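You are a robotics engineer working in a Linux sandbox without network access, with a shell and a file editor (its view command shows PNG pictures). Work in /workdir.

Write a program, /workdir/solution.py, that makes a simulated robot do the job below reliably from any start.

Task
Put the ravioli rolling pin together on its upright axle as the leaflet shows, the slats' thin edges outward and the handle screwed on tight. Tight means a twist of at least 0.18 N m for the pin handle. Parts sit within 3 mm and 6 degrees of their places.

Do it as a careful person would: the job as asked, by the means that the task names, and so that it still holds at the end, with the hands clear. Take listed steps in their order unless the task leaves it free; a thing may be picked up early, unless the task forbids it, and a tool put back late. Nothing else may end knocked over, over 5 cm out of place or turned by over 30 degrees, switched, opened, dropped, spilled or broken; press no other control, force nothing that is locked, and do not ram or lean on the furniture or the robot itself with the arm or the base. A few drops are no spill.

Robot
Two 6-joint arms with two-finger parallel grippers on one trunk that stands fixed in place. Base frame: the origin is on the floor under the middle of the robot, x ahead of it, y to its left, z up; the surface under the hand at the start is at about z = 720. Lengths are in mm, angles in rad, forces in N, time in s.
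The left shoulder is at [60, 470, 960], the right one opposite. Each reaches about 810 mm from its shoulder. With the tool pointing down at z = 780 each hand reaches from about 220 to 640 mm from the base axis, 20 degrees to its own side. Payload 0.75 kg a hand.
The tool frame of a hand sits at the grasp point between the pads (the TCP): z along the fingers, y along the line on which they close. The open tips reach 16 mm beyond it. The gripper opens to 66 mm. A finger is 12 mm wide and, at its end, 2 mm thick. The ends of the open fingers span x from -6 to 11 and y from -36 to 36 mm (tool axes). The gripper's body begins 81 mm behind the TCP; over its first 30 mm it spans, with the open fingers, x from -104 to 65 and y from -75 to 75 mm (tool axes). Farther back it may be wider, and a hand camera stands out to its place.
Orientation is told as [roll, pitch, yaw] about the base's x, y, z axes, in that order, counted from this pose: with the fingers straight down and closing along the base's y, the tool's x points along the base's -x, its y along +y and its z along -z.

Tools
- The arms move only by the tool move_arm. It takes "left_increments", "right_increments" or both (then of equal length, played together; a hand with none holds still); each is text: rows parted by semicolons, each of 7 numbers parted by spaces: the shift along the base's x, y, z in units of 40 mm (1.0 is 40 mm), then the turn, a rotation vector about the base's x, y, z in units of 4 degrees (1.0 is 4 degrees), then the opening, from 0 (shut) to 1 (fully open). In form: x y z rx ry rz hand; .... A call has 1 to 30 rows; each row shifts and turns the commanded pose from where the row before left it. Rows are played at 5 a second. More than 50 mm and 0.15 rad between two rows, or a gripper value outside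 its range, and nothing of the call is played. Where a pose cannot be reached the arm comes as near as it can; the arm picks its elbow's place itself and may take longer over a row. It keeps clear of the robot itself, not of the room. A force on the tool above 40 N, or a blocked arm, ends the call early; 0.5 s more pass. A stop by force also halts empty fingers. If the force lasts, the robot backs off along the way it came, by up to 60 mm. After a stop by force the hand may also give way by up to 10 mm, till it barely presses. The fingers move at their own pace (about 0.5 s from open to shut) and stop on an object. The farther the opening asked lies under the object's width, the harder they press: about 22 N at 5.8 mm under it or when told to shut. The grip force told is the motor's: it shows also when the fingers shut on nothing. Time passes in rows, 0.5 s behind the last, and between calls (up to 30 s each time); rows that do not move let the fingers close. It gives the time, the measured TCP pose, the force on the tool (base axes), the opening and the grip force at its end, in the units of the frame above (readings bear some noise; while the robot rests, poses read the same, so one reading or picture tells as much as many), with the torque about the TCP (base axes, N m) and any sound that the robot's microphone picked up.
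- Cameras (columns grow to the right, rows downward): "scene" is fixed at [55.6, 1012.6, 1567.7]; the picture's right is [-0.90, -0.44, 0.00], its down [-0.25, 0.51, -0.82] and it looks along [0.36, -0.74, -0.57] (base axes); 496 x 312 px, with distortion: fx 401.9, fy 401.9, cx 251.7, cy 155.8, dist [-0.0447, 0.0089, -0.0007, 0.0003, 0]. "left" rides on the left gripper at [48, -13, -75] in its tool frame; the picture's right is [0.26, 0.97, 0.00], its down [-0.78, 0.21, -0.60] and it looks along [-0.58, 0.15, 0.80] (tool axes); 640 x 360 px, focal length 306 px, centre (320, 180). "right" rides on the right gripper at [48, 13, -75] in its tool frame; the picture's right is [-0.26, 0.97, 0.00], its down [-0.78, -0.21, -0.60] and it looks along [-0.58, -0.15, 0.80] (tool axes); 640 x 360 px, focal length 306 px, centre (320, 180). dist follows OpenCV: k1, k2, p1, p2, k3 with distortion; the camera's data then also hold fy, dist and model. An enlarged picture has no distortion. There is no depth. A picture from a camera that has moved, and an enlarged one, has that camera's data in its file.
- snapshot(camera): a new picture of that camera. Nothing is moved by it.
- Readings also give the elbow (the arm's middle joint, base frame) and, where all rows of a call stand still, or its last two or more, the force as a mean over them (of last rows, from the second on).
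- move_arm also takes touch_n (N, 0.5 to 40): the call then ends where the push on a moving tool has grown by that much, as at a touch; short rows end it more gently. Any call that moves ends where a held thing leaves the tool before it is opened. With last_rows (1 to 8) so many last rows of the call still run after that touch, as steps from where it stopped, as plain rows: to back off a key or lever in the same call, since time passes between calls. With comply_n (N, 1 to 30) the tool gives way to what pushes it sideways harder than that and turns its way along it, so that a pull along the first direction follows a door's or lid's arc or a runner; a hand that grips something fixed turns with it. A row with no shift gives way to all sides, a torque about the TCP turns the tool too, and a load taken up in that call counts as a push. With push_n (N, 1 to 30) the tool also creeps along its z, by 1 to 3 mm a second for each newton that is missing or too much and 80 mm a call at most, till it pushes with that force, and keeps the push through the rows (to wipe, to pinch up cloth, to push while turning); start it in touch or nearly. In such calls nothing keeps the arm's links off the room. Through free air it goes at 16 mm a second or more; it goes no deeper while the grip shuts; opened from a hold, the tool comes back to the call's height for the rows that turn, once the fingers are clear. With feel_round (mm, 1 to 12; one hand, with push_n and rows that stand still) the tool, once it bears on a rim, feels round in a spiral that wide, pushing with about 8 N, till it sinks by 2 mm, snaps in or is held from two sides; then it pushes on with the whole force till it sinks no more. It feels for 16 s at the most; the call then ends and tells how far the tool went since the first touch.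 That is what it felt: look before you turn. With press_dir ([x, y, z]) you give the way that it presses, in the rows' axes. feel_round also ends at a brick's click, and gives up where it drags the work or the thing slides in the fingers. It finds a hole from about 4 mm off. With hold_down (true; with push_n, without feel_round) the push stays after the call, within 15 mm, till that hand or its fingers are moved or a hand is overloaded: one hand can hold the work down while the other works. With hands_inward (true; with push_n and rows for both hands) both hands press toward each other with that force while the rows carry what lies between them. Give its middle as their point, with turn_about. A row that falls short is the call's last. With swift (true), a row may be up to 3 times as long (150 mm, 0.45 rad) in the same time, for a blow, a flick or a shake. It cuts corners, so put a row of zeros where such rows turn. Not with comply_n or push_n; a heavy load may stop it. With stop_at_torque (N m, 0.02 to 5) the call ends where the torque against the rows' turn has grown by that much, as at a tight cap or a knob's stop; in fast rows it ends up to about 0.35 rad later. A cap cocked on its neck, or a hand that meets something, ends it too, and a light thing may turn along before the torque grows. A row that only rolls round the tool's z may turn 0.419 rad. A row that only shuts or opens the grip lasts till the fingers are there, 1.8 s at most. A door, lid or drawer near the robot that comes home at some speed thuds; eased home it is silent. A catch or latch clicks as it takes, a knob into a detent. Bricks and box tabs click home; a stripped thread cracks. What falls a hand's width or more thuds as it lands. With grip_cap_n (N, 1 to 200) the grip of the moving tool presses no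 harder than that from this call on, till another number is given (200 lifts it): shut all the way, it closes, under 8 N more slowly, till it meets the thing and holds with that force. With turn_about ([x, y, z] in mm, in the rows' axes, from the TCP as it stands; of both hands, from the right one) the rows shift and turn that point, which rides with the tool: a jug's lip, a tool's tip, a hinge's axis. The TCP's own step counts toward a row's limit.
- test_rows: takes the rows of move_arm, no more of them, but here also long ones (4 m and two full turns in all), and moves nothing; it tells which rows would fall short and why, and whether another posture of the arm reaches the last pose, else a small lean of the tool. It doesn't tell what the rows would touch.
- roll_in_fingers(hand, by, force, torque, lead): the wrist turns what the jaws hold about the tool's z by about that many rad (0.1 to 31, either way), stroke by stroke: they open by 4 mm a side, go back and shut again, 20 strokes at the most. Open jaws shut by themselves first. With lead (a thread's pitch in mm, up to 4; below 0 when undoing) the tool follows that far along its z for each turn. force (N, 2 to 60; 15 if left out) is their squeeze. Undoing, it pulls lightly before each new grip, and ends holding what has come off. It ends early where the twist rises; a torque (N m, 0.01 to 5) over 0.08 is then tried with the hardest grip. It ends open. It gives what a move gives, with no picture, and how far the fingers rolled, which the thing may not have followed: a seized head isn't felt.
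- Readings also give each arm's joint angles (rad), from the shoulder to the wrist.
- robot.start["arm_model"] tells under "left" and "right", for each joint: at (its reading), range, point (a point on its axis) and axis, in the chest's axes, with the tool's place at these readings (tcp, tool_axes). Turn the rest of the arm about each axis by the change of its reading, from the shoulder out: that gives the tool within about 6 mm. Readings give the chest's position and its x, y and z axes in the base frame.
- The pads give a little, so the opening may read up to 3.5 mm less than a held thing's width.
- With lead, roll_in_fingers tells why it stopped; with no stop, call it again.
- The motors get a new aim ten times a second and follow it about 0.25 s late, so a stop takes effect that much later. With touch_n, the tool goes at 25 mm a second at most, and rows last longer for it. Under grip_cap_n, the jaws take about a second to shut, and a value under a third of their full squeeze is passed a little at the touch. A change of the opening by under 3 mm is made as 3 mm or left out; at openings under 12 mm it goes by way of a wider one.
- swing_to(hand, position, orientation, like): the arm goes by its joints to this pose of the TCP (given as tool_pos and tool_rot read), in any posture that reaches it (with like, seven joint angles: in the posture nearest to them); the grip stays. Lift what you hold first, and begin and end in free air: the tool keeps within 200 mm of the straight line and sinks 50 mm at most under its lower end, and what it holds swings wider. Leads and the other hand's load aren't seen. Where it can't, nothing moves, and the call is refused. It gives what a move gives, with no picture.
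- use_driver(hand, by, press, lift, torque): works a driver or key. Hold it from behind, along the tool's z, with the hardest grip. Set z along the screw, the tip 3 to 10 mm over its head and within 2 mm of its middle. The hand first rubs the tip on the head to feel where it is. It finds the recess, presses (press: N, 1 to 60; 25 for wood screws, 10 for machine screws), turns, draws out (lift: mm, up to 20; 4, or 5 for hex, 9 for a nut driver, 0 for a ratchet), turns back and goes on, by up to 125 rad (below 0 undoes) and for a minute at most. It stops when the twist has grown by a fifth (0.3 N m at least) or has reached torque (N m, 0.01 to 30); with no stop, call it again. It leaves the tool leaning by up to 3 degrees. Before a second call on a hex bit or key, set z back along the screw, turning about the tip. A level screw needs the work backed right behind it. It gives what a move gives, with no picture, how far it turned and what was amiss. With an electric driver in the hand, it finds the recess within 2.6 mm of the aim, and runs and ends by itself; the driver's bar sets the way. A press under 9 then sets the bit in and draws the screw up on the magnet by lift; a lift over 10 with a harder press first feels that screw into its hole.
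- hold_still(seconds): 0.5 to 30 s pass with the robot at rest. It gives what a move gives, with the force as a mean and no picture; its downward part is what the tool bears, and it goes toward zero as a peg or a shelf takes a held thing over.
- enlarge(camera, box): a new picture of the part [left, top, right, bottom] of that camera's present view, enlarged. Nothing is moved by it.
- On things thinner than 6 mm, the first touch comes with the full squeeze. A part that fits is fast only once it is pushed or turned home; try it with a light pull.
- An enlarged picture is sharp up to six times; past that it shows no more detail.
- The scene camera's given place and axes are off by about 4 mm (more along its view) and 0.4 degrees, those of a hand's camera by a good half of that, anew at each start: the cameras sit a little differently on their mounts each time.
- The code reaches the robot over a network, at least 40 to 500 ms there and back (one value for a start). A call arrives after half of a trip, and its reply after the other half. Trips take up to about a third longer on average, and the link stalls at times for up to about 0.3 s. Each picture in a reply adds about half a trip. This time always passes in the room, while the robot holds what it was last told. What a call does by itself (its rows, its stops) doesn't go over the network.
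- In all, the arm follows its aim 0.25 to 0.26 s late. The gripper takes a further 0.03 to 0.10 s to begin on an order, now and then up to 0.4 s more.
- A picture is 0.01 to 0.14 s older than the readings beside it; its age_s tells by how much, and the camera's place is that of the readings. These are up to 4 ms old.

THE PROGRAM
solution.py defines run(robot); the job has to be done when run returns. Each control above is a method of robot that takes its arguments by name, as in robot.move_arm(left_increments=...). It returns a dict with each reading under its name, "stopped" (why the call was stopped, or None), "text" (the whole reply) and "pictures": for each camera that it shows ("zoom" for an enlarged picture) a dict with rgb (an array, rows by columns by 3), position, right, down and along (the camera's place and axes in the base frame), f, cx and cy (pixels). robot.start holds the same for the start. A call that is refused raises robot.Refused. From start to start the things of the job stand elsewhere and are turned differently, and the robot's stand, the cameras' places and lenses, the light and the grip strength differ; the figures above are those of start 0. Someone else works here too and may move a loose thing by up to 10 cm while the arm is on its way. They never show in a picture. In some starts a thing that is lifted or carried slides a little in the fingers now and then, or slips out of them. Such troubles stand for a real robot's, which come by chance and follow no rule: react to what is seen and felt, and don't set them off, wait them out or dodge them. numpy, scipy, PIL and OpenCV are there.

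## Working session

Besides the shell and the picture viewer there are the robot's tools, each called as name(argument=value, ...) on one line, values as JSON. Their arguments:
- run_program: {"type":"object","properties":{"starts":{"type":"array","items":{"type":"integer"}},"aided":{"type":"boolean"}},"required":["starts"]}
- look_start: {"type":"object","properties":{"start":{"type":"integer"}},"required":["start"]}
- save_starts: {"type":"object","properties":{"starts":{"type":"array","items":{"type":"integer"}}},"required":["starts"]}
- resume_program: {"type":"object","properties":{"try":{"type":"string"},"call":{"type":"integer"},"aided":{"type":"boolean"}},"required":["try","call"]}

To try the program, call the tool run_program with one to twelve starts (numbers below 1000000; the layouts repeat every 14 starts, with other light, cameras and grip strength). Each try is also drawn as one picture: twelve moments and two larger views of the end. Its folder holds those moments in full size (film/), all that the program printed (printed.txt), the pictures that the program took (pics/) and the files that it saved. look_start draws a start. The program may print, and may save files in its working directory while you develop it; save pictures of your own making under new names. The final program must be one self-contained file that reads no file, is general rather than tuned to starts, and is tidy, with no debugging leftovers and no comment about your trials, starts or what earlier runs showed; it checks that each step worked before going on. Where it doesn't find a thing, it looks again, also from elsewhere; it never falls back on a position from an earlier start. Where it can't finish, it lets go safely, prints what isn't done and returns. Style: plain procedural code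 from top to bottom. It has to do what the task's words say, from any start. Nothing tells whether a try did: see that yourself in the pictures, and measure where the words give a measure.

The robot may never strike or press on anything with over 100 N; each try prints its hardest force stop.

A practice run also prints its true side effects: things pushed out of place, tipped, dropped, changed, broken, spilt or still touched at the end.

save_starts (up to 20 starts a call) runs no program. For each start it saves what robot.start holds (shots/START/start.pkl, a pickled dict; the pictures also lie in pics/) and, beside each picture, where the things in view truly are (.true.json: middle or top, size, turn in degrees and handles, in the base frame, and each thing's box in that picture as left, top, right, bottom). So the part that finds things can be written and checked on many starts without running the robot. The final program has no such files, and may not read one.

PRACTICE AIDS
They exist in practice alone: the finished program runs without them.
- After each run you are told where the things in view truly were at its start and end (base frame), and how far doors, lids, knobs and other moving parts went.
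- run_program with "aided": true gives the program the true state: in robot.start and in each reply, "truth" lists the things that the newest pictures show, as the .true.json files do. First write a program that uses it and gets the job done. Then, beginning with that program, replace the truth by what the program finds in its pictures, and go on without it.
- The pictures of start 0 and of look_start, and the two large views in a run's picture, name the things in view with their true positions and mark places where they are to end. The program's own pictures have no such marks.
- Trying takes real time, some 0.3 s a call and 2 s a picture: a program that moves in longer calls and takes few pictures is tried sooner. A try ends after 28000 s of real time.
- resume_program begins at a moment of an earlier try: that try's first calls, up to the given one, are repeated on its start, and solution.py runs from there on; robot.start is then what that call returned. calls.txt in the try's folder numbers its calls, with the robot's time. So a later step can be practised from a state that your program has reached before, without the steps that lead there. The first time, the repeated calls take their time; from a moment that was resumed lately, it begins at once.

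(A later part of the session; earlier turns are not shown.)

```bash
cd /workdir && cat dev/p1_geom.py dev/p2_shapes.py dev/p3_edges.py
```

```text
import itertools

import cv2
import numpy as np
from numpy.linalg import inv as inverse
from scipy.spatial.transform import Rotation

# ---------------------------------------------------------------- poses (4 x 4, mm and rad)

UP = np.array([0.0, 0.0, 1.0])
TOOL_DOWN = np.diag([-1.0, 1.0, -1.0])


def pose(position=(0, 0, 0), axes=np.eye(3)):
    result = np.eye(4)
    result[:3, :3], result[:3, 3] = axes, position
    return result


def turn(axis, angle):
    """Rotation matrices about axis 0, 1 or 2; angle may be an array."""
    result = np.zeros(np.shape(angle) + (3, 3))
    a, b = (axis + 1) % 3, (axis + 2) % 3
    result[..., axis, axis] = 1
    result[..., a, a] = result[..., b, b] = np.cos(angle)
    result[..., b, a] = np.sin(angle)
    result[..., a, b] = -np.sin(angle)
    return result


def carry(frame, points):
    return np.asarray(points, float) @ frame[:3, :3].T + frame[:3, 3]


def nudge(frame, step):
    """The frame shifted by step[:3] and turned by step[3:], in its own axes."""
    return frame @ pose(step[:3], cv2.Rodrigues(np.array(step[3:], float))[0])


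def offset(frame, other):
    """The step that nudges frame onto other."""
    between = inverse(frame) @ other
    return np.r_[between[:3, 3], Rotation.from_matrix(between[:3, :3]).as_rotvec()]


def shifted(frame, shift):
    return pose(frame[:3, 3] + shift, frame[:3, :3])


def yaw_of(frame):
    """How far a nearly upright frame is turned about the vertical."""
    return np.arctan2(frame[1, 0] - frame[0, 1], frame[0, 0] + frame[1, 1])


def unit(vectors):
    return vectors / (np.linalg.norm(vectors, axis=-1, keepdims=True) + 1e-12)


def tool_axes(azimuth, lean, camera_above):
    """Tool axes that lean from straight down toward an azimuth, the jaws closing level."""
    return turn(2, azimuth) @ turn(1, np.pi - lean) @ turn(2, np.pi * camera_above)

# ---------------------------------------------------------------- shapes of the parts

AXLE_TOP, SHAFT_TOP, STACK_TOP, NOTCH_RADIUS, THREAD = 270, 253.7, 248, 22.3, 7.3


def loft(rings):
    """A surface through rings of points: up the outside, then down the inside.

    It holds each edge with the normals of its two faces, and triangles to test what it hides.
    A flat band may be any polygon with holes: its triangles carry signs that cancel outside it.
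    """
    rings = np.array(rings, float)
    ahead = np.roll(rings, -1, axis=1)
    a, b, c, d = rings[:-1], ahead[:-1], ahead[1:], rings[1:]
    normals = np.cross(c - a, d - b)
    flat = np.ptp(np.concatenate([a, d], axis=1)[..., 2], axis=1) < 1e-9
    normals[flat] = normals[flat].sum(axis=1, keepdims=True) * UP
    normals = unit(normals)
    count = len(normals) - (not np.allclose(rings[0], rings[-1]))
    edges = np.concatenate([
        np.stack([a, d, normals, np.roll(normals, 1, axis=1)], axis=2),
        np.stack([d, c, normals, np.roll(normals, -1, axis=0)], axis=2)[:count]]).reshape(-1, 4, 3)
    faces = np.concatenate([np.stack([a, b, c, normals], axis=2), np.stack([a, c, d, normals], axis=2)]).reshape(-1, 4, 3)
    area = np.einsum("ij,ij->i", np.cross(faces[:, 1] - faces[:, 0], faces[:, 2] - faces[:, 0]), faces[:, 3])
    real = (np.linalg.norm(edges[:, 1] - edges[:, 0], axis=1) > 1e-6) & (np.einsum("ij,ij->i", edges[:, 2], edges[:, 3]) < 0.99999)
    return {"edges": edges[real], "faces": faces[abs(area) > 1e-6], "signs": np.sign(area[abs(area) > 1e-6])}


def joined(*shapes):
    return {key: np.concatenate([shape[key] for shape in shapes]) for key in shapes[0]}


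def moved(shape, frame):
    edges, faces = shape["edges"] @ frame[:3, :3].T, shape["faces"] @ frame[:3, :3].T
    edges[:, :2] += frame[:3, 3]
    faces[:, :3] += frame[:3, 3]
    return {"edges": edges, "faces": faces, "signs": shape["signs"]}


def ring(outline, z):
    return np.c_[np.array(outline, float), np.full(len(outline), z)]


def fourfold(quarter):
    return np.vstack([np.array(quarter, float) @ turn(2, k * np.pi / 2)[:2, :2].T for k in range(4)])


def circle(radius, count=32):
    angles = np.arange(count) * 2 * np.pi / count
    return radius * np.c_[np.cos(angles), np.sin(angles)]


def lathe(profile):
    return loft([ring(circle(radius), z) for radius, z in profile])


def prism(levels):
    """A closed solid through (outline, z) levels."""
    middle = [np.tile(np.mean(levels[i][0], axis=0), (len(levels[i][0]), 1)) for i in (0, -1)]
    return loft([ring(middle[0], levels[0][1])] + [ring(*level) for level in levels] + [ring(middle[1], levels[-1][1])])


def disc_shape():
    arc = np.linspace(0.092, np.pi / 2 - 0.092, 8)
    rim = fourfold(np.vstack([[(15.2, -5.8), (15.2, 5.8)], 29 * np.c_[np.cos(arc), np.sin(arc)]]))
    hole = fourfold(np.c_[np.full(10, 7.15), np.linspace(-7.15, 7.15, 11)[:-1]])
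    return loft([ring(rim, -4), ring(rim, 4), ring(hole, 4), ring(hole, -4), ring(rim, -4)])


def slat_shape():
    body = [(-7, -5.5), (7, -2), (7, 2), (-7, 5.5)]
    end = [(-5.3, -4), (5.3, -1.1), (5.3, 1.1), (-5.3, 4)]
    return prism([(end, -75.8), (body, -70.3), (body, 70.3), (end, 75.8)])


def axle_shape():
    stand = [(0, 0), (50, 0), (50, 7.6), (27, 7.6), (27, 57.3), (13, 57.3), (13, 64), (10.5, 76), (15, 88)]
    shaft, top = fourfold([(6.95, -6), (6.95, 6)]), fourfold([(5, -4.1), (5, 4.1)])
    return joined(lathe(stand + [(29, 88), (29, 96), (0, 96)]), prism([(shaft, 96), (shaft, 250.6), (top, 253.7)]),
                  lathe([(0, 253.7), (3.75, 253.7), (3.75, 268), (3, 270), (0, 270)]))


def finger_shape(side, whole):
    """A finger in the tool's axes, from its pad: all of it, or only the straight end."""
    levels = [(-66, -25, 29, 7, 33), (-57, -25, 33, 7, 33), (-47, -25, 29, 6, 30)][:3 * whole]
    levels += [(-36, -20.3, 17.8, 5.2, 24.7), (16, -1.8, 9, 0, 0.05)]
    return prism([(np.array([(x0, y0 * side), (x1, y0 * side), (x1, y1 * side), (x0, y1 * side)])[::side], z)
                  for z, x0, x1, y0, y1 in levels])


FINGERS = {side: finger_shape(side, True) for side in (1, -1)}
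FINGER_ENDS = {side: finger_shape(side, False) for side in (1, -1)}
SHAPES = {
    "disc": disc_shape(),
    "slat": slat_shape(),
    "axle": axle_shape(),
    "sleeve": lathe([(14, -20), (14, 20), (9.5, 20), (9.5, -20), (14, -20)]),
    "collar": lathe([(29, -4), (29, 4), (9.5, 4), (9.5, -4), (29, -4)]),
    "handle": lathe([(0, -40), (15, -40), (10.5, -28), (13, -16), (13, 34), (9.5, 40), (0, 40)]),
    "holder": prism([(fourfold([(50, 50)]), 0), (fourfold([(50, 50)]), 55)]),
}

# ---------------------------------------------------------------- fitting shapes to pictures

DICE = np.random.default_rng(0)


def prepare(picture):
    """A picture with what the fits need: its colours, and how much warmer than grey they are."""
    rgb = cv2.GaussianBlur(picture["rgb"].astype(np.float32) / 255, (0, 0), 0.8)
    level = rgb.mean(axis=2)
    warmth = (rgb[..., 0] - rgb[..., 2]) / (3 * level + 0.12)
    return {"rgb": rgb, "level": level, "warmth": warmth, "f": picture["f"],
            "centre": np.array([picture["cx"], picture["cy"]]) - 0.5, "size": np.array(level.shape[::-1]),
            "read": pose(picture["position"], Rotation.from_matrix(
                np.array([picture["right"], picture["down"], picture["along"]]).T).as_matrix())}


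def project(view, points):
    return points[..., :2] / np.maximum(points[..., 2:], 1.0) * view["f"] + view["centre"]


def sample(image, pixels):
    flat = pixels.reshape(len(pixels), -1, 2).astype(np.float32)
    values = cv2.remap(image, flat, None, cv2.INTER_LINEAR, borderMode=cv2.BORDER_REPLICATE)
    return values.reshape(pixels.shape[:-1] + image.shape[2:])


def hidden(points, shape, frame):
    """Which points (camera axes) lie behind a shape that stands at frame."""
    eye = inverse(frame)[:3, 3]
    facing = np.einsum("ij,ij->i", eye - shape["faces"][:, 0], shape["faces"][:, 3]) > 1e-6
    corners = carry(frame, shape["faces"][facing, :3])
    if len(corners) == 0:
        return np.zeros(len(points), bool)
    nearer = points - 0.3 * unit(points)
    shares = (np.linalg.inv(corners.transpose(0, 2, 1)).reshape(-1, 3) @ nearer.T).reshape(len(corners), 3, -1)
    behind = (shares.min(axis=1) > 0) & (shares.sum(axis=1) > 1)
    return shape["signs"][facing] @ behind > 0.5


def outline(view, shape, frame, blockers=(), count=260):
    """Points on the visible edges of a shape, their directions, and which are on its silhouette.

    On the silhouette the direction is such that edge_normals points away from the shape.
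    """
    start, end, first, second = shape["edges"].transpose(1, 0, 2)
    sight = inverse(frame)[:3, 3] - start
    front = np.c_[np.einsum("ij,ij->i", sight, first), np.einsum("ij,ij->i", sight, second)] > 0
    rim = front[:, 0] != front[:, 1]
    used = rim | (front[:, 0] & (np.einsum("ij,ij->i", first, second) < 0.83))
    start, end, rim, outward = start[used], end[used], rim[used], (first + second)[used]
    lengths = np.r_[0, np.cumsum(np.linalg.norm(np.cross(end - start, unit(sight[used])), axis=1) + 1e-9)]
    places = np.interp((np.arange(6 * count) + 0.5) * lengths[-1] / (6 * count), lengths, np.arange(len(lengths)))
    index = places.astype(int)
    points = start[index] + (places - index)[:, None] * (end - start)[index]
    pixels = project(view, carry(frame, points))
    keep = np.flatnonzero(((pixels > 3) & (pixels < view["size"] - 4)).all(axis=1) & (carry(frame, points)[:, 2] > 15))
    keep = keep[::max(1, len(keep) // count)]
    for other, where in [(shape, frame), *blockers]:
        keep = keep[~hidden(carry(frame, points[keep]), other, where)]
    index = index[keep]
    along = unit(end - start)[index]
    along *= np.sign(np.einsum("ij,ij->i", np.cross(along, sight[used][index]), outward[index]) + 1e-12)[:, None]
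    return points[keep], along, rim[index]


def edge_normals(view, frame, points, along):
    pixels = project(view, carry(frame, points))
    tangent = unit(project(view, carry(frame, points + 0.1 * along)) - pixels)
    return pixels, np.c_[-tangent[:, 1], tangent[:, 0]]


def edge_strength(view, pixels, normals, rim, span):
    """How much the picture looks like a part's edge across these pixels (0 to 1).

    pixels is edges x trials x 2. A silhouette counts more where the inside is the warmer side.
    """
    inner, outer = pixels - span * normals[:, None], pixels + span * normals[:, None]
    levels = sample(view["level"], inner), sample(view["level"], outer)
    contrast = abs(levels[0] - levels[1]) / (levels[0] + levels[1] + 0.1)
    warmer = sample(view["warmth"], inner) - sample(view["warmth"], outer)
    wooden = np.clip((sample(view["warmth"], inner) - view.get("grey", 0)) / 0.06, 0.25, 1)
    return wooden * np.tanh(4 * contrast + np.where(rim[:, None], 8 * np.maximum(warmer, 0), 0))


def search_pose(view, frame, spread, points, along, rim):
    """The nudge within a covariance that lays the edges best on the picture, from coarse to fine."""
    few = slice(None, None, max(1, len(points) // 70))
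    pixels, normals = edge_normals(view, frame, points[few], along[few])
    root = np.linalg.cholesky(spread)
    slopes = pixel_slopes(view, frame, points[few]) @ root
    _, sizes, axes = np.linalg.svd(np.einsum("ni,nij->nj", normals, slopes), full_matrices=False)
    sizes, slopes = sizes / np.sqrt(len(pixels)) + 1e-9, slopes @ axes.T
    span = max(1.5, 0.45 * sizes[:2].mean())
    trials = np.vstack([np.zeros(6), 1.3 * DICE.normal(size=(int(np.clip(150 * np.prod(1 + sizes / span), 200, 5000)), 6))])
    trials *= sizes > 0.3 * span
    while True:
        scores = edge_strength(view, pixels[:, None] + (slopes @ trials.T).transpose(0, 2, 1), normals, rim[few], span)
        order = np.argsort(0.003 * (trials ** 2).sum(axis=1) - scores.mean(axis=0))
        if span <= 1.5:
            return root @ axes.T @ trials[order[0]]
        span = max(1.5, 0.7 * span)
        trials = np.repeat(trials[order[:40]], 25, axis=0)
        trials[np.arange(1000) % 25 > 0] += DICE.normal(size=(960, 6)) * np.minimum(0.5, 0.6 * span / sizes)


def edge_candidates(view, pixels, normals, rim, reach):
    """The four strongest edges across each pixel: their distances along the normal, and strengths."""
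    steps = np.arange(-reach - 2, reach + 3)
    line = pixels[:, None] + steps[:, None] * normals[:, None]
    aside = 1.3 * normals[:, None, ::-1] * [1, -1]
    colours = sum(sample(view["rgb"], line + k * aside) for k in (-1, 0, 1))
    slope = np.linalg.norm(colours[:, 2:] - colours[:, :-2], axis=2)
    left, middle, right = slope[:, :-2], slope[:, 1:-1], slope[:, 2:]
    peak = (middle > left) & (middle >= right)
    strength = peak * edge_strength(view, line[:, 2:-2], normals, rim, 2.0)
    places = steps[2:-2] + peak * 0.5 * (left - right) / np.minimum(left - 2 * middle + right, -1e-9)
    order = np.argsort(-strength, axis=1)[:, :4]
    return np.take_along_axis(places, order, 1), np.take_along_axis(strength, order, 1)


def pixel_slopes(view, frame, points):
    """How the pixels of points move with a nudge of their frame: points x 2 x 6."""
    seen = carry(frame, points)
    lens = np.zeros((len(points), 2, 3))
    lens[:, 0, 0] = lens[:, 1, 1] = 1
    lens[:, :, 2] = -seen[:, :2] / seen[:, 2:]
    lens = (lens * view["f"] / seen[:, 2, None, None]) @ frame[:3, :3]
    return np.concatenate([lens, np.cross(points[:, None], lens)], axis=2)


def fit_shape(view, shape, guess, spread, blockers=()):
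    """Fit a shape (at guess in camera axes, with that covariance) to the edges in a picture.

    Gives its pose, what the edges alone tell (information and pull about that pose) and the
    share of its visible edges that were found; None where too little of it is in view.
    """
    points, along, rim = outline(view, shape, guess, blockers)
    if len(points) < 25:
        return None
    prior = np.linalg.inv(spread)
    frame = nudge(guess, search_pose(view, guess, spread, points, along, rim))
    scale = view["f"] / np.median(carry(guess, points)[:, 2])
    grain = 0.45 + 0.035 * scale
    for width in np.geomspace(2 + 0.3 * scale, 1.6 * grain, 4):
        points, along, rim = outline(view, shape, frame, blockers)
        if len(points) < 25:
            return None
        origin, normals = edge_normals(view, frame, points, along)
        places, strength = edge_candidates(view, origin, normals, rim, int(2.5 * width) + 2)
        for _ in range(4):
            moved = np.einsum("ij,ij->i", project(view, carry(frame, points)) - origin, normals)
            misses = places - moved[:, None]
            support = strength / (1 + (misses / width) ** 2) ** 2
            miss = np.take_along_axis(misses, support.argmax(axis=1)[:, None], 1)[:, 0]
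            support = support.max(axis=1)
            rows = np.einsum("ni,nij->nj", normals, pixel_slopes(view, frame, points))
            weights = support / grain ** 2 * min(1, 30 / len(points))
            information, pull = rows.T @ (weights[:, None] * rows), rows.T @ (weights * miss)
            step = np.linalg.solve(information + prior, pull + prior @ offset(frame, guess))
            frame = nudge(frame, step)
    found = (support > 0.12) & (abs(miss) < 1.5 * width)
    return {"frame": frame, "information": information, "pull": pull - information @ step,
            "share": found.mean(), "count": len(points)}
```

```bash
cd /workdir && cat dev/p4_arm.py dev/p5_map.py
```

```text
# ---------------------------------------------------------------- the arms' geometry

HANDS = ("left", "right")
UPPER_ARM, FOREARM, WRIST = np.array([60.0, 0.0, 300.0]), 300.0, 199.6
TABLE = 720.0
OPEN = 66.0
ARMS = {}


def forward(hand, joints):
    """Tool poses, and elbows, for joint angles (... x 6)."""
    q, mirror = np.moveaxis(np.asarray(joints, float), -1, 0), ARMS[hand]["mirror"]
    axes = turn(2, mirror * q[0]) @ turn(1, q[1])
    elbow = ARMS[hand]["shoulder"] + axes @ UPPER_ARM
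    axes = axes @ turn(1, q[2])
    wrist = elbow + FOREARM * axes[..., 2]
    axes = axes @ turn(2, mirror * q[3]) @ turn(1, q[4]) @ turn(2, mirror * q[5])
    tools = np.zeros(axes.shape[:-2] + (4, 4))
    tools[..., :3, :3], tools[..., :3, 3], tools[..., 3, 3] = axes, wrist + WRIST * axes[..., 2], 1
    return tools, elbow


def postures(hand, tool):
    """Both sets of joint angles that give a tool pose, whatever the joints' limits; none out of reach."""
    mirror, upper = ARMS[hand]["mirror"], np.linalg.norm(UPPER_ARM)
    wrist = tool[:3, 3] - WRIST * tool[:3, 2] - ARMS[hand]["shoulder"]
    cosine = (wrist @ wrist - upper ** 2 - FOREARM ** 2) / (2 * upper * FOREARM)
    if abs(cosine) >= 1:
        return []
    bend, crank, waist = np.arccos(cosine), np.arctan2(UPPER_ARM[0], UPPER_ARM[2]), np.arctan2(wrist[1], wrist[0])
    raised = np.arctan2(np.hypot(*wrist[:2]), wrist[2]) - np.arctan2(FOREARM * np.sin(bend), upper + FOREARM * cosine)
    rest = (turn(2, waist) @ turn(1, raised + bend)).T @ tool[:3, :3]
    return [np.array([mirror * waist, raised - crank, bend + crank,
                      mirror * np.arctan2(side * rest[1, 2], side * rest[0, 2]),
                      side * np.arccos(np.clip(rest[2, 2], -1, 1)),
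                      mirror * np.arctan2(side * rest[2, 1], -side * rest[2, 0])]) for side in (1, -1)]


def nearest_posture(hand, tool, like):
    """The joint angles for a tool pose that follow on from like; None out of reach."""
    options = [like + (q - like + np.pi) % (2 * np.pi) - np.pi for q in postures(hand, tool)]
    return min(options, key=lambda q: abs(q - like).sum(), default=None)


def joint_room(hand, joints):
    """How far the joints are from their limits and from a stretched elbow."""
    limits = ARMS[hand]["limits"]
    return np.minimum(np.minimum(joints - limits[:, 0], limits[:, 1] - joints).min(axis=-1), joints[..., 2] - 0.35)


def joint_slopes(hand, joints):
    """The nudge of the tool for each joint's turn: 6 x 6."""
    tool = forward(hand, joints)[0]
    return np.array([offset(tool, other) for other in forward(hand, joints + 1e-5 * np.eye(6))[0]]).T / 1e-5


# ---------------------------------------------------------------- keeping clear of things

# Balls (x, y, z, radius) in the tool's axes; a finger's y counts from its pad.
FINGER_BALLS = np.array([(-1, 1, 15, 1), (3.5, 1, 15, 1), (8, 1, 15, 1), (-2, 2, 10.5, 1.7), (8, 2, 10.5, 1.7),
                         (-3.3, 3.5, 4, 2.6), (8.4, 3.5, 4, 2.6), (-5, 5.8, -4, 4), (8, 5.8, -4, 4), (-7, 8.6, -14, 5.7),
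                         (8.5, 8.6, -14, 5.7), (-9, 12, -26, 8), (8, 12, -26, 8), (-12, 16, -40, 11), (9, 16, -40, 11),
                         (-13, 20, -58, 13), (20, 20, -56, 13), (0, 20, -72, 14)])
BODY_BALLS = np.array([(x, y, -96, 17) for x in (-12, 12) for y in (-60, -36, -12, 12, 36, 60)]
                      + [(-83, y, -108, 26) for y in (-10, 10)] + [(-45, 0, -125, 18), (35, 0, -100, 14)]
                      + [(53, y, -82, 12) for y in (-14, 14)] + [(0, 0, z, 36) for z in (-130, -165, -200)], float)

# Upright rounded blocks (half x, half y, rounding, bottom, top) in a thing's own axes.
BLOCKS = {
    "disc": [(0, 0, 29, -4, 4)],
    "collar": [(0, 0, 29, -4, 4)],
    "sleeve": [(0, 0, 14, -20, 20)],
    "handle": [(0, 0, 15, -40, 40)],
    "slat": [(7, 5.5, 0, -76, 76)],
    "holder": [(50, 50, 0, 0, 55)],
    "axle": [(0, 0, 50, 0, 8), (0, 0, 29, 0, 96), (7, 7, 0, 0, 254), (0, 0, 4, 0, 270)],
}


def block_distance(points, block):
    half_x, half_y, rounding, bottom, top = block
    aside = np.hypot(np.maximum(abs(points[..., 0]) - half_x, 0), np.maximum(abs(points[..., 1]) - half_y, 0)) - rounding
    beyond = np.maximum(bottom - points[..., 2], points[..., 2] - top)
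    return np.where((aside > 0) & (beyond > 0), np.hypot(aside, beyond), np.maximum(aside, beyond))


def hand_balls(gap):
    fingers = FINGER_BALLS + [0, gap / 2, 0, 0]
    return np.vstack([fingers, fingers * [1, -1, 1, 1], BODY_BALLS])


def arm_balls(hand, joints, balls):
    """Centres (... x n x 3) and radii of the balls that ride on the tool and of the arm's links."""
    tools, elbow = forward(hand, joints)
    riding = balls[:, :3] @ np.swapaxes(tools[..., :3, :3], -1, -2) + tools[..., None, :3, 3]
    wrist = tools[..., :3, 3] - WRIST * tools[..., :3, 2]
    links = [wrist + share * (elbow - wrist) for share in np.linspace(0.12, 1, 7)]
    return np.concatenate([riding, np.stack(links, axis=-2)], axis=-2), np.r_[balls[:, 3], np.full(7, 38.0)]


def room_distance(points):
    """Distance to the table, the robot's platform and bases, and the leaning leaflet and wall."""
    x, y, z = np.moveaxis(points, -1, 0)
    platform = np.hypot(np.maximum(x - 185, 0), np.maximum(z - 838, 0))
    bases = [block_distance(points - arm["shoulder"], (0, 0, 75, -130, 40)) for arm in ARMS.values()]
    leaflet = np.minimum(np.maximum(0.8 * (715 - x) + 0.6 * (z - TABLE), z - 1000), 900 - x)
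    return np.minimum.reduce([z - TABLE, platform, leaflet, *bases])

# ---------------------------------------------------------------- where everything truly is
#
# One Kalman filter holds each arm's errors (joint offsets, a part of them that changes with the
# posture, and the camera's mount) and the pose of each thing. A thing's frame is in the base's
# axes, or in the tool's while a hand holds it.

THINGS = []
LOST = []
FILTER = {}
OFFSET_DOUBT = np.array([15, 18, 18, 35, 25, 50]) * 1e-3
POSTURE_DOUBT = np.array([5, 5, 5, 5, 5, 7]) * 1e-3
HOLDER_SOCKETS = fourfold([(28, 28)])


def doubts(shift, angle):
    return np.diag(np.r_[np.broadcast_to(shift, 3), np.broadcast_to(angle, 3)] ** 2)


def adjoint(frame):
    """Turns a nudge of a frame into the same motion in the axes that the frame stands in."""
    result = np.kron(np.eye(2), frame[:3, :3])
    result[:3, 3:] = np.cross(frame[:3, 3], frame[:3, :3].T).T
    return result


def read_tool(reply, hand):
    return pose(reply[hand + "_tool_pos"], Rotation.from_euler("xyz", reply[hand + "_tool_rot"]).as_matrix() @ TOOL_DOWN)


def set_up_arms(start):
    for number, hand in enumerate(HANDS):
        model = start["arm_model"][hand]
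        ARMS[hand] = {
            "shoulder": np.add(model["point"][1], start["chest position"]), "mirror": np.sign(model["axis"][0][2]),
            "limits": np.delete(model["range"], 2, axis=0), "joints": np.delete(model["at"], 2), "command": None,
            "learnt": np.zeros((2, 6)), "read": read_tool(start, hand), "gap": start[hand + "_finger_gap"], "opening": OPEN,
            "mount": inverse(read_tool(start, hand)) @ prepare(start["pictures"][hand])["read"],
            "at": 18 * number, "grey": 0.0, "table": np.ones(3)}


def clear_map():
    THINGS.clear()
    FILTER["cov"] = np.diag(np.tile(np.r_[OFFSET_DOUBT, POSTURE_DOUBT, [2.5] * 3, [0.004] * 3], 2) ** 2)
    for arm in ARMS.values():
        arm["errors"] = np.zeros(18)


def doubt_arms():
    """After a trouble, trust the arms' errors less."""
    for arm in ARMS.values():
        span = np.arange(6, 12) + arm["at"]
        FILTER["cov"][span, span] += np.maximum(POSTURE_DOUBT ** 2 - FILTER["cov"][span, span], 0)


def note_joints(hand, joints):
    """Take in new joint readings: the farther a joint went, the less its error is known."""
    arm, cov = ARMS[hand], FILTER["cov"]
    travel = abs(joints - arm["joints"])
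    kept, span = np.exp(-travel / 2), np.arange(6, 12) + arm["at"]
    cov[span] *= kept[:, None]
    cov[:, span] *= kept
    cov[span, span] += (1 - kept ** 2) * POSTURE_DOUBT ** 2 + np.minimum(travel, 5e-4) ** 2
    arm["errors"][6:12] *= kept
    arm["joints"] = joints


def take_in(reply):
    """Note a reply's finger gaps, forces and joint angles; the tool's pose sharpens the coarse angles."""
    weights = 1 / np.repeat([0.3, 0.001], 3)
    for hand, arm in ARMS.items():
        tool = read_tool(reply, hand)
        arm.update(gap=reply[hand + "_finger_gap"], force=reply[hand + "_force"], torque=reply[hand + "_ft_torque"])
        if np.linalg.norm(offset(arm["read"], tool) * weights) > 0.7:
            joints = np.delete(reply[hand + "_joint angles"], 2)
            slopes = joint_slopes(hand, joints) * weights[:, None]
            miss = offset(forward(hand, joints)[0], tool) * weights
            note_joints(hand, joints + np.linalg.solve(slopes.T @ slopes + np.eye(6) / 6e-4 ** 2, slopes.T @ miss))
            arm["read"] = tool


def joint_errors(hand):
    return ARMS[hand]["errors"][:6] + ARMS[hand]["errors"][6:12]


def true_joints(hand):
    return ARMS[hand]["joints"] + joint_errors(hand)


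def tool_pose(hand):
    return forward(hand, true_joints(hand))[0]


def camera_in_tool(hand):
    return nudge(ARMS[hand]["mount"], ARMS[hand]["errors"][12:])


def camera_pose(hand):
    return tool_pose(hand) @ camera_in_tool(hand)


def thing_pose(thing):
    return tool_pose(thing["hand"]) @ thing["frame"] if thing["hand"] else thing["frame"]


def tool_motion(hand):
    """How the tool moves (base axes) with each entry of the filter; nothing for no hand."""
    motion = np.zeros((6, len(FILTER["cov"])))
    if hand:
        at = ARMS[hand]["at"]
        motion[:, at:at + 12] = np.tile(adjoint(tool_pose(hand)) @ joint_slopes(hand, true_joints(hand)), 2)
    return motion


def camera_motion(hand):
    motion = tool_motion(hand)
    motion[:, ARMS[hand]["at"] + 12:ARMS[hand]["at"] + 18] = adjoint(camera_pose(hand))
    return motion


def thing_motion(thing):
    motion = tool_motion(thing["hand"])
    if "at" in thing:
        motion[:, thing["at"]:thing["at"] + 6] = adjoint(thing_pose(thing))
    return motion


def seen_from(hand, thing):
    """A thing's pose in a hand camera's axes, and how it is nudged by the filter's entries."""
    frame = thing_pose(thing)
    return inverse(camera_pose(hand)) @ frame, adjoint(inverse(frame)) @ (thing_motion(thing) - camera_motion(hand))


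def fuse(hand, thing, fit):
    """Correct the filter by a shape that was fitted to a picture of this hand's camera."""
    sight = inverse(fit["frame"])[:3, 3]
    floor = doubts(0.03 + 3e-4 * np.linalg.norm(sight), 0.004)
    floor[:3, :3] += np.outer(sight, sight) * 0.004 ** 2
    soften = np.linalg.inv(np.eye(6) + fit["information"] @ floor)
    information, pull, cov = soften @ fit["information"], soften @ fit["pull"], FILTER["cov"]
    done = np.zeros(len(cov))
    for _ in range(3):
        frame, slopes = seen_from(hand, thing)
        gain = cov @ slopes.T @ np.linalg.inv(np.eye(6) + information @ slopes @ cov @ slopes.T)
        step = gain @ (information @ (offset(frame, fit["frame"]) + slopes @ done) + pull) - done
        for arm in ARMS.values():
            arm["errors"] += step[arm["at"]:arm["at"] + 18]
        for other in THINGS:
            other["frame"] = nudge(other["frame"], step[other["at"]:other["at"] + 6])
        done += step
    cov = cov - gain @ information @ slopes @ cov
    FILTER["cov"] = (cov + cov.T) / 2


def put(thing, frame, doubt, hand=None, follows=None):
    """Set a thing's pose (base axes) and its holder; follows is the motion that it shares."""
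    if "at" not in thing:
        thing["at"] = len(FILTER["cov"])
        FILTER["cov"] = np.pad(FILTER["cov"], (0, 6))
    THINGS[:] = [other for other in THINGS if other is not thing] + [thing]
    cov, span = FILTER["cov"], slice(thing["at"], thing["at"] + 6)
    slopes = np.zeros((6, len(cov)))
    if follows is not None:
        slopes[:, :follows.shape[1]] = adjoint(inverse(frame)) @ (follows - tool_motion(hand)[:, :follows.shape[1]])
    shared, own = slopes @ cov, slopes @ cov @ slopes.T + doubt
    cov[span], cov[:, span] = shared, shared.T
    cov[span, span] = own
    thing.update(hand=hand, frame=inverse(tool_pose(hand)) @ frame if hand else frame, missed=0)


def loosen(thing, doubt):
    FILTER["cov"][thing["at"]:thing["at"] + 6, thing["at"]:thing["at"] + 6] += doubt


def jostle(things, frame, doubt, angle=0.0):
    """Things have moved as one: turned about a frame's z by an angle, and by a nudge of it with that covariance."""
    motion, cov = frame @ pose(axes=turn(2, angle)) @ inverse(frame), FILTER["cov"]
    slopes = np.zeros((len(cov), 6))
    for thing in things:
        span, after = slice(thing["at"], thing["at"] + 6), motion @ thing["frame"]
        change = adjoint(inverse(after) @ thing["frame"])
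        cov[span] = change @ cov[span]
        cov[:, span] = cov[:, span] @ change.T
        thing["frame"], slopes[span] = after, adjoint(inverse(after) @ frame)
    cov += slopes @ doubt @ slopes.T


def forget(thing):
    """Give a thing up, and note where the search for it should begin."""
    LOST.append(np.clip(thing_pose(thing)[:2, 3], [260, -550], [640, 550]))
    THINGS[:] = [other for other in THINGS if other is not thing]
    thing["state"] = "lost"


def things_of(kind, *states):
    return [thing for thing in THINGS if kind in (None, thing["kind"]) and (not states or thing["state"] in states)]


def holder_and_slats():
    return things_of("holder") + things_of("slat", "stored")


def axle_pose():
    return things_of("axle")[0]["frame"]


def pin_moved(doubt, angle=0.0):
    """The pin spins freely in its stand and its parts have some play: note a turn, known to within doubt."""
    jostle(things_of("axle") + things_of(None, "placed"), axle_pose(), doubts(0.15, [0.0015, 0.0015, doubt]), angle)
    for thing in things_of(None, "placed"):
        loosen(thing, doubts([0.1, 0.1, 0.03], [0.002, 0.002, 0.01]))


def table_doubt(frame, shift, angle):
    """The covariance of a thing that rests on the table: it may slide and turn about the vertical."""
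    back = np.kron(np.eye(2), frame[:3, :3].T)
    return back @ doubts([shift, shift, 0.3], [0.004, 0.004, angle]) @ back.T


# ---------------------------------------------------------------- looking

WANTED = {"axle": 1, "holder": 1, "disc": 4, "collar": 1, "sleeve": 3, "handle": 1, "slat": 4}
DARK, FURNITURE = ("collar", "handle"), ("axle", "holder")
LYING = turn(1, np.pi / 2)
# Ways to rest on the table: kind, height, axes, and the turn after which it looks the same.
RESTS = [("axle", 0, np.eye(3), np.pi / 2), ("holder", 0, np.eye(3), np.pi / 2), ("disc", 4, np.eye(3), np.pi / 2),
         ("collar", 4, np.eye(3), 0), ("handle", 13.9, turn(1, np.radians(91.5)), 2 * np.pi), ("sleeve", 20, np.eye(3), 0),
         ("sleeve", 14, LYING, np.pi), ("handle", 40, np.eye(3), 0), ("slat", 3.6, LYING @ turn(2, np.radians(76)), 2 * np.pi)]


def blockers_for(hand, thing=None):
    """The shapes that may hide a thing from a hand's camera, with their poses in its axes."""
    camera = inverse(camera_pose(hand))
    result = [(FINGERS[side], camera @ nudge(tool_pose(other), [0, side * ARMS[other]["gap"] / 2, 0, 0, 0, 0]))
              for other in HANDS for side in (1, -1)]
    return result + [(SHAPES[other["kind"]], camera @ thing_pose(other)) for other in THINGS if other is not thing]


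def silhouette(view, shape, frame, grow=0):
    mask = np.zeros(view["level"].shape, np.uint8)
    corners = carry(frame, shape["faces"][:, :3])
    for triangle in np.round(project(view, corners[corners[..., 2].min(axis=1) > 3]).clip(-2e4, 2e4)).astype(np.int32):
        cv2.fillConvexPoly(mask, triangle, 1)
    return cv2.dilate(mask, np.ones((2 * grow + 1, 2 * grow + 1), np.uint8)) > 0


def table_points(hand, view, pixels, height=0):
    """Where the rays through pixels meet the level that lies so high over the table."""
    camera = camera_pose(hand)
    rays = np.insert((pixels - view["centre"]) / view["f"], 2, 1, axis=-1) @ camera[:3, :3].T
    return camera[:3, 3] + rays * ((TABLE + height - camera[2, 3]) / np.minimum(rays[..., 2:], -1e-3))


def on_table(points):
    return (points[..., 0] > 195) & (points[..., 0] < 730) & (abs(points[..., 1]) < 640)


def all_pixels(view):
    return np.stack(np.meshgrid(np.arange(view["size"][0]), np.arange(view["size"][1])), axis=-1)


def take_picture(robot, hand, point=None, radius=0):
    """A hand camera's whole view, or enlarged so that a ball round a point fills it."""
    arm = ARMS[hand]
    if point is None:
        view = prepare(robot.snapshot(camera=hand)["pictures"][hand])
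        bare = on_table(table_points(hand, view, all_pixels(view))) & (view["level"] > 0.25)
        if bare.mean() > 0.15:
            arm["grey"] = np.percentile(view["warmth"][bare], 40)
            arm["table"] = np.median(view["rgb"][bare & (abs(view["warmth"] - arm["grey"]) < 0.03)], axis=0)
    else:
        lens = prepare(robot.start["pictures"][hand])
        centre = carry(inverse(camera_pose(hand)), point)
        half = np.clip(lens["f"] * radius / max(centre[2], 1) / lens["size"][1], 1 / 12, 1 / 2) * lens["size"]
        middle = np.clip(project(lens, centre), half, lens["size"] - half)
        box = np.round(np.r_[middle - half, middle + half]).astype(int)
        view = prepare(robot.enlarge(camera=hand, box=box.tolist())["pictures"]["zoom"])
    view["grey"] = arm["grey"]
    return view


def expected(hand, thing):
    """A thing's pose in a hand camera's axes, its covariance, and by how many mm its place is in doubt."""
    guess, slopes = seen_from(hand, thing)
    spread = slopes @ FILTER["cov"] @ slopes.T + doubts(0.15, 0.004)
    return guess, spread, np.sqrt(np.linalg.eigvalsh(spread[:3, :3]).max())


def wood_mask(hand, view, kind):
    """Which pixels have the colour of a kind of thing: light wood, dark red wood or either."""
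    red, green, blue = np.moveaxis(view["rgb"] / ARMS[hand]["table"] * ARMS[hand]["table"].mean(), -1, 0)
    wood = ((red - blue) / (red + green + blue + 0.12) > 0.06) & (red > green)
    return wood if kind in FURNITURE else wood & ((green - blue > 0.42 * (red - blue)) != (kind in DARK))


def open_pixels(view, blockers):
    return ~np.any([silhouette(view, *blocker, 2) for blocker in blockers], axis=0)


def beyond_doubt(view, shape, fit, colour, free):
    """Whether a fit shows most of a shape, with nearly all its edges and in its colour."""
    inside = silhouette(view, shape, fit["frame"])
    cut = inside[[0, -1]].sum() + inside[:, [0, -1]].sum() > 0.6 * np.sqrt(inside.sum())
    return (not cut and fit["share"] > 0.68 and fit["count"] > 0.6 * len(outline(view, shape, fit["frame"])[0])
            and colour[inside & free].sum() > 0.6 * (inside & free).sum())


def observe(hand, view, thing):
    """Fit a thing to a view and take that in. True if found, False if missing, None where the view can't tell."""
    shape, blockers = SHAPES[thing["kind"]], blockers_for(hand, thing)
    guess, spread, doubt = expected(hand, thing)
    vague = doubt > 9 and not thing["hand"]
    for _ in range(2):
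        fit = fit_shape(view, shape, guess, spread, blockers)
        if fit is None:
            return None
        miss = offset(guess, fit["frame"])
        if fit["share"] > 0.48 and miss @ np.linalg.solve(spread, miss) < 40:
            if not vague or beyond_doubt(view, shape, fit, wood_mask(hand, view, thing["kind"]), open_pixels(view, blockers[:4])):
                fuse(hand, thing, fit)
                thing["missed"] = 0
                return True
    if vague:
        return None
    thing["missed"] += 2 if fit["share"] < 0.2 and fit["count"] > 120 else 1
    return False


def observe_fingers(hand, view):
    """Find the open fingers' ends, which tells how the camera sits on the gripper."""
    shape = joined(*[moved(FINGER_ENDS[side], pose([0, side * ARMS[hand]["gap"] / 2, 0])) for side in (1, -1)])
    shape["edges"] = shape["edges"][shape["edges"][:, :2, 2].max(axis=1) > 0]
    fingers = {"hand": hand, "frame": np.eye(4)}
    guess, slopes = seen_from(hand, fingers)
    dark = dict(view, warmth=0.4 * (np.median(view["level"]) * 1.3 - view["level"]), grey=0)
    fit = fit_shape(dark, shape, guess, slopes @ FILTER["cov"] @ slopes.T + doubts(0.1, 0.001))
    if fit and fit["share"] > 0.5:
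        fuse(hand, fingers, fit)


def seeds(hand, view, colour, blob, shape, height, axes, period):
    """Poses on the table near a blob at which a shape's silhouette matches a colour mask best."""
    camera, found = inverse(camera_pose(hand)), []
    middle = (shape["edges"][:, 0].min(axis=0) + shape["edges"][:, 0].max(axis=0)) / 2
    place = table_points(hand, view, np.argwhere(blob).mean(axis=0)[::-1], height + 0.5 * middle[2])
    for yaw in np.arange(0, period - 1e-6, np.pi / 8) if period else [0.0]:
        frame = pose([place[0], place[1], TABLE + height], turn(2, yaw) @ axes)
        pixel = project(view, carry(camera, frame[:3, 3]))
        centred = dict(view, centre=view["centre"] + view["size"] // 2 - pixel)
        inside = silhouette(centred, shape, camera @ frame)
        band = silhouette(centred, shape, camera @ frame, 3) & ~inside
        if not 0 < inside.sum() < 3 * blob.sum():
            continue
        kernel = (inside / inside.sum() - 0.6 * band / max(band.sum(), 1)).astype(np.float32)
        scores = cv2.filter2D(colour.astype(np.float32), -1, kernel, borderType=cv2.BORDER_CONSTANT)
        scores *= cv2.dilate(blob.astype(np.uint8), np.ones((15, 15), np.uint8))
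        best = np.array(np.unravel_index(scores.argmax(), scores.shape))[::-1]
        found.append((scores.max(), pose(table_points(hand, view, best, height), frame[:3, :3])))
    found.sort(key=lambda entry: -entry[0])
    return [frame for score, frame in found[:4] if score > 0.35 and on_table(frame[:3, 3])]


def best_newcomer(hand, view, kind, height, axes, period):
    """The best fit of a thing, resting in this way, to what a view shows and the map lacks; None for none."""
    shape, blockers, options = SHAPES[kind], blockers_for(hand), []
    colour, free = wood_mask(hand, view, kind), open_pixels(view, blockers)
    unknown = colour & free & on_table(table_points(hand, view, all_pixels(view)))
    count, labels, stats, _ = cv2.connectedComponentsWithStats(
        cv2.morphologyEx(unknown.astype(np.uint8), cv2.MORPH_CLOSE, np.ones((3, 3), np.uint8)))
    known = [expected(hand, thing) for thing in things_of(kind, "loose")]
    for label in [label for label in range(1, count) if stats[label, cv2.CC_STAT_AREA] > 60]:
        for frame in seeds(hand, view, colour & free, labels == label, shape, height, axes, period):
            guess, spread, _ = expected(hand, {"hand": None, "frame": frame})
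            fit = fit_shape(view, shape, guess, spread + table_doubt(frame, 10 if kind in FURNITURE else 4, 0.2 if period else 0.01), blockers)
            if (fit and beyond_doubt(view, shape, fit, colour, free)
                    and all(np.linalg.norm((fit["frame"] - other)[:3, 3]) > 15 + 3 * doubt for other, _, doubt in known)):
                options.append(fit)
    return max(options, key=lambda fit: fit["share"], default=None)


def discover(hand, view):
    """Add the things that a view shows on the table and that are not known yet. A new holder may have a slat in each socket."""
    for kind, height, axes, period in RESTS:
        while len(things_of(kind)) < WANTED[kind] and (kind != "slat" or things_of("holder")):
            fit = best_newcomer(hand, view, kind, height, axes, period)
            if fit is None:
                break
            seen = camera_pose(hand) @ fit["frame"]
            frame = pose([*seen[:2, 3], TABLE + height], turn(2, yaw_of(seen[:3, :3] @ axes.T)) @ axes)
            thing = {"kind": kind, "state": "fixed" if kind in FURNITURE else "loose"}
            put(thing, frame, table_doubt(frame, 60, 0.3 if period else 0.01))
            fuse(hand, thing, fit)
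            if kind == "holder":
                for x, y in HOLDER_SOCKETS:
                    put({"kind": "slat", "state": "stored", "facing": False}, thing["frame"] @ pose([x, y, 84]),
                        doubts([0.8, 0.8, 0.4], [0.012, 0.012, 0.05]), follows=thing_motion(thing))


def observe_all(hand, view):
    """Check every known thing against a view, the nearest to its middle first."""
    camera = inverse(camera_pose(hand))
    for thing in sorted(THINGS, key=lambda thing: -unit(carry(camera, thing_pose(thing)[:3, 3]))[2]):
        if thing.get("facing", True):
            observe(hand, view, thing)
```

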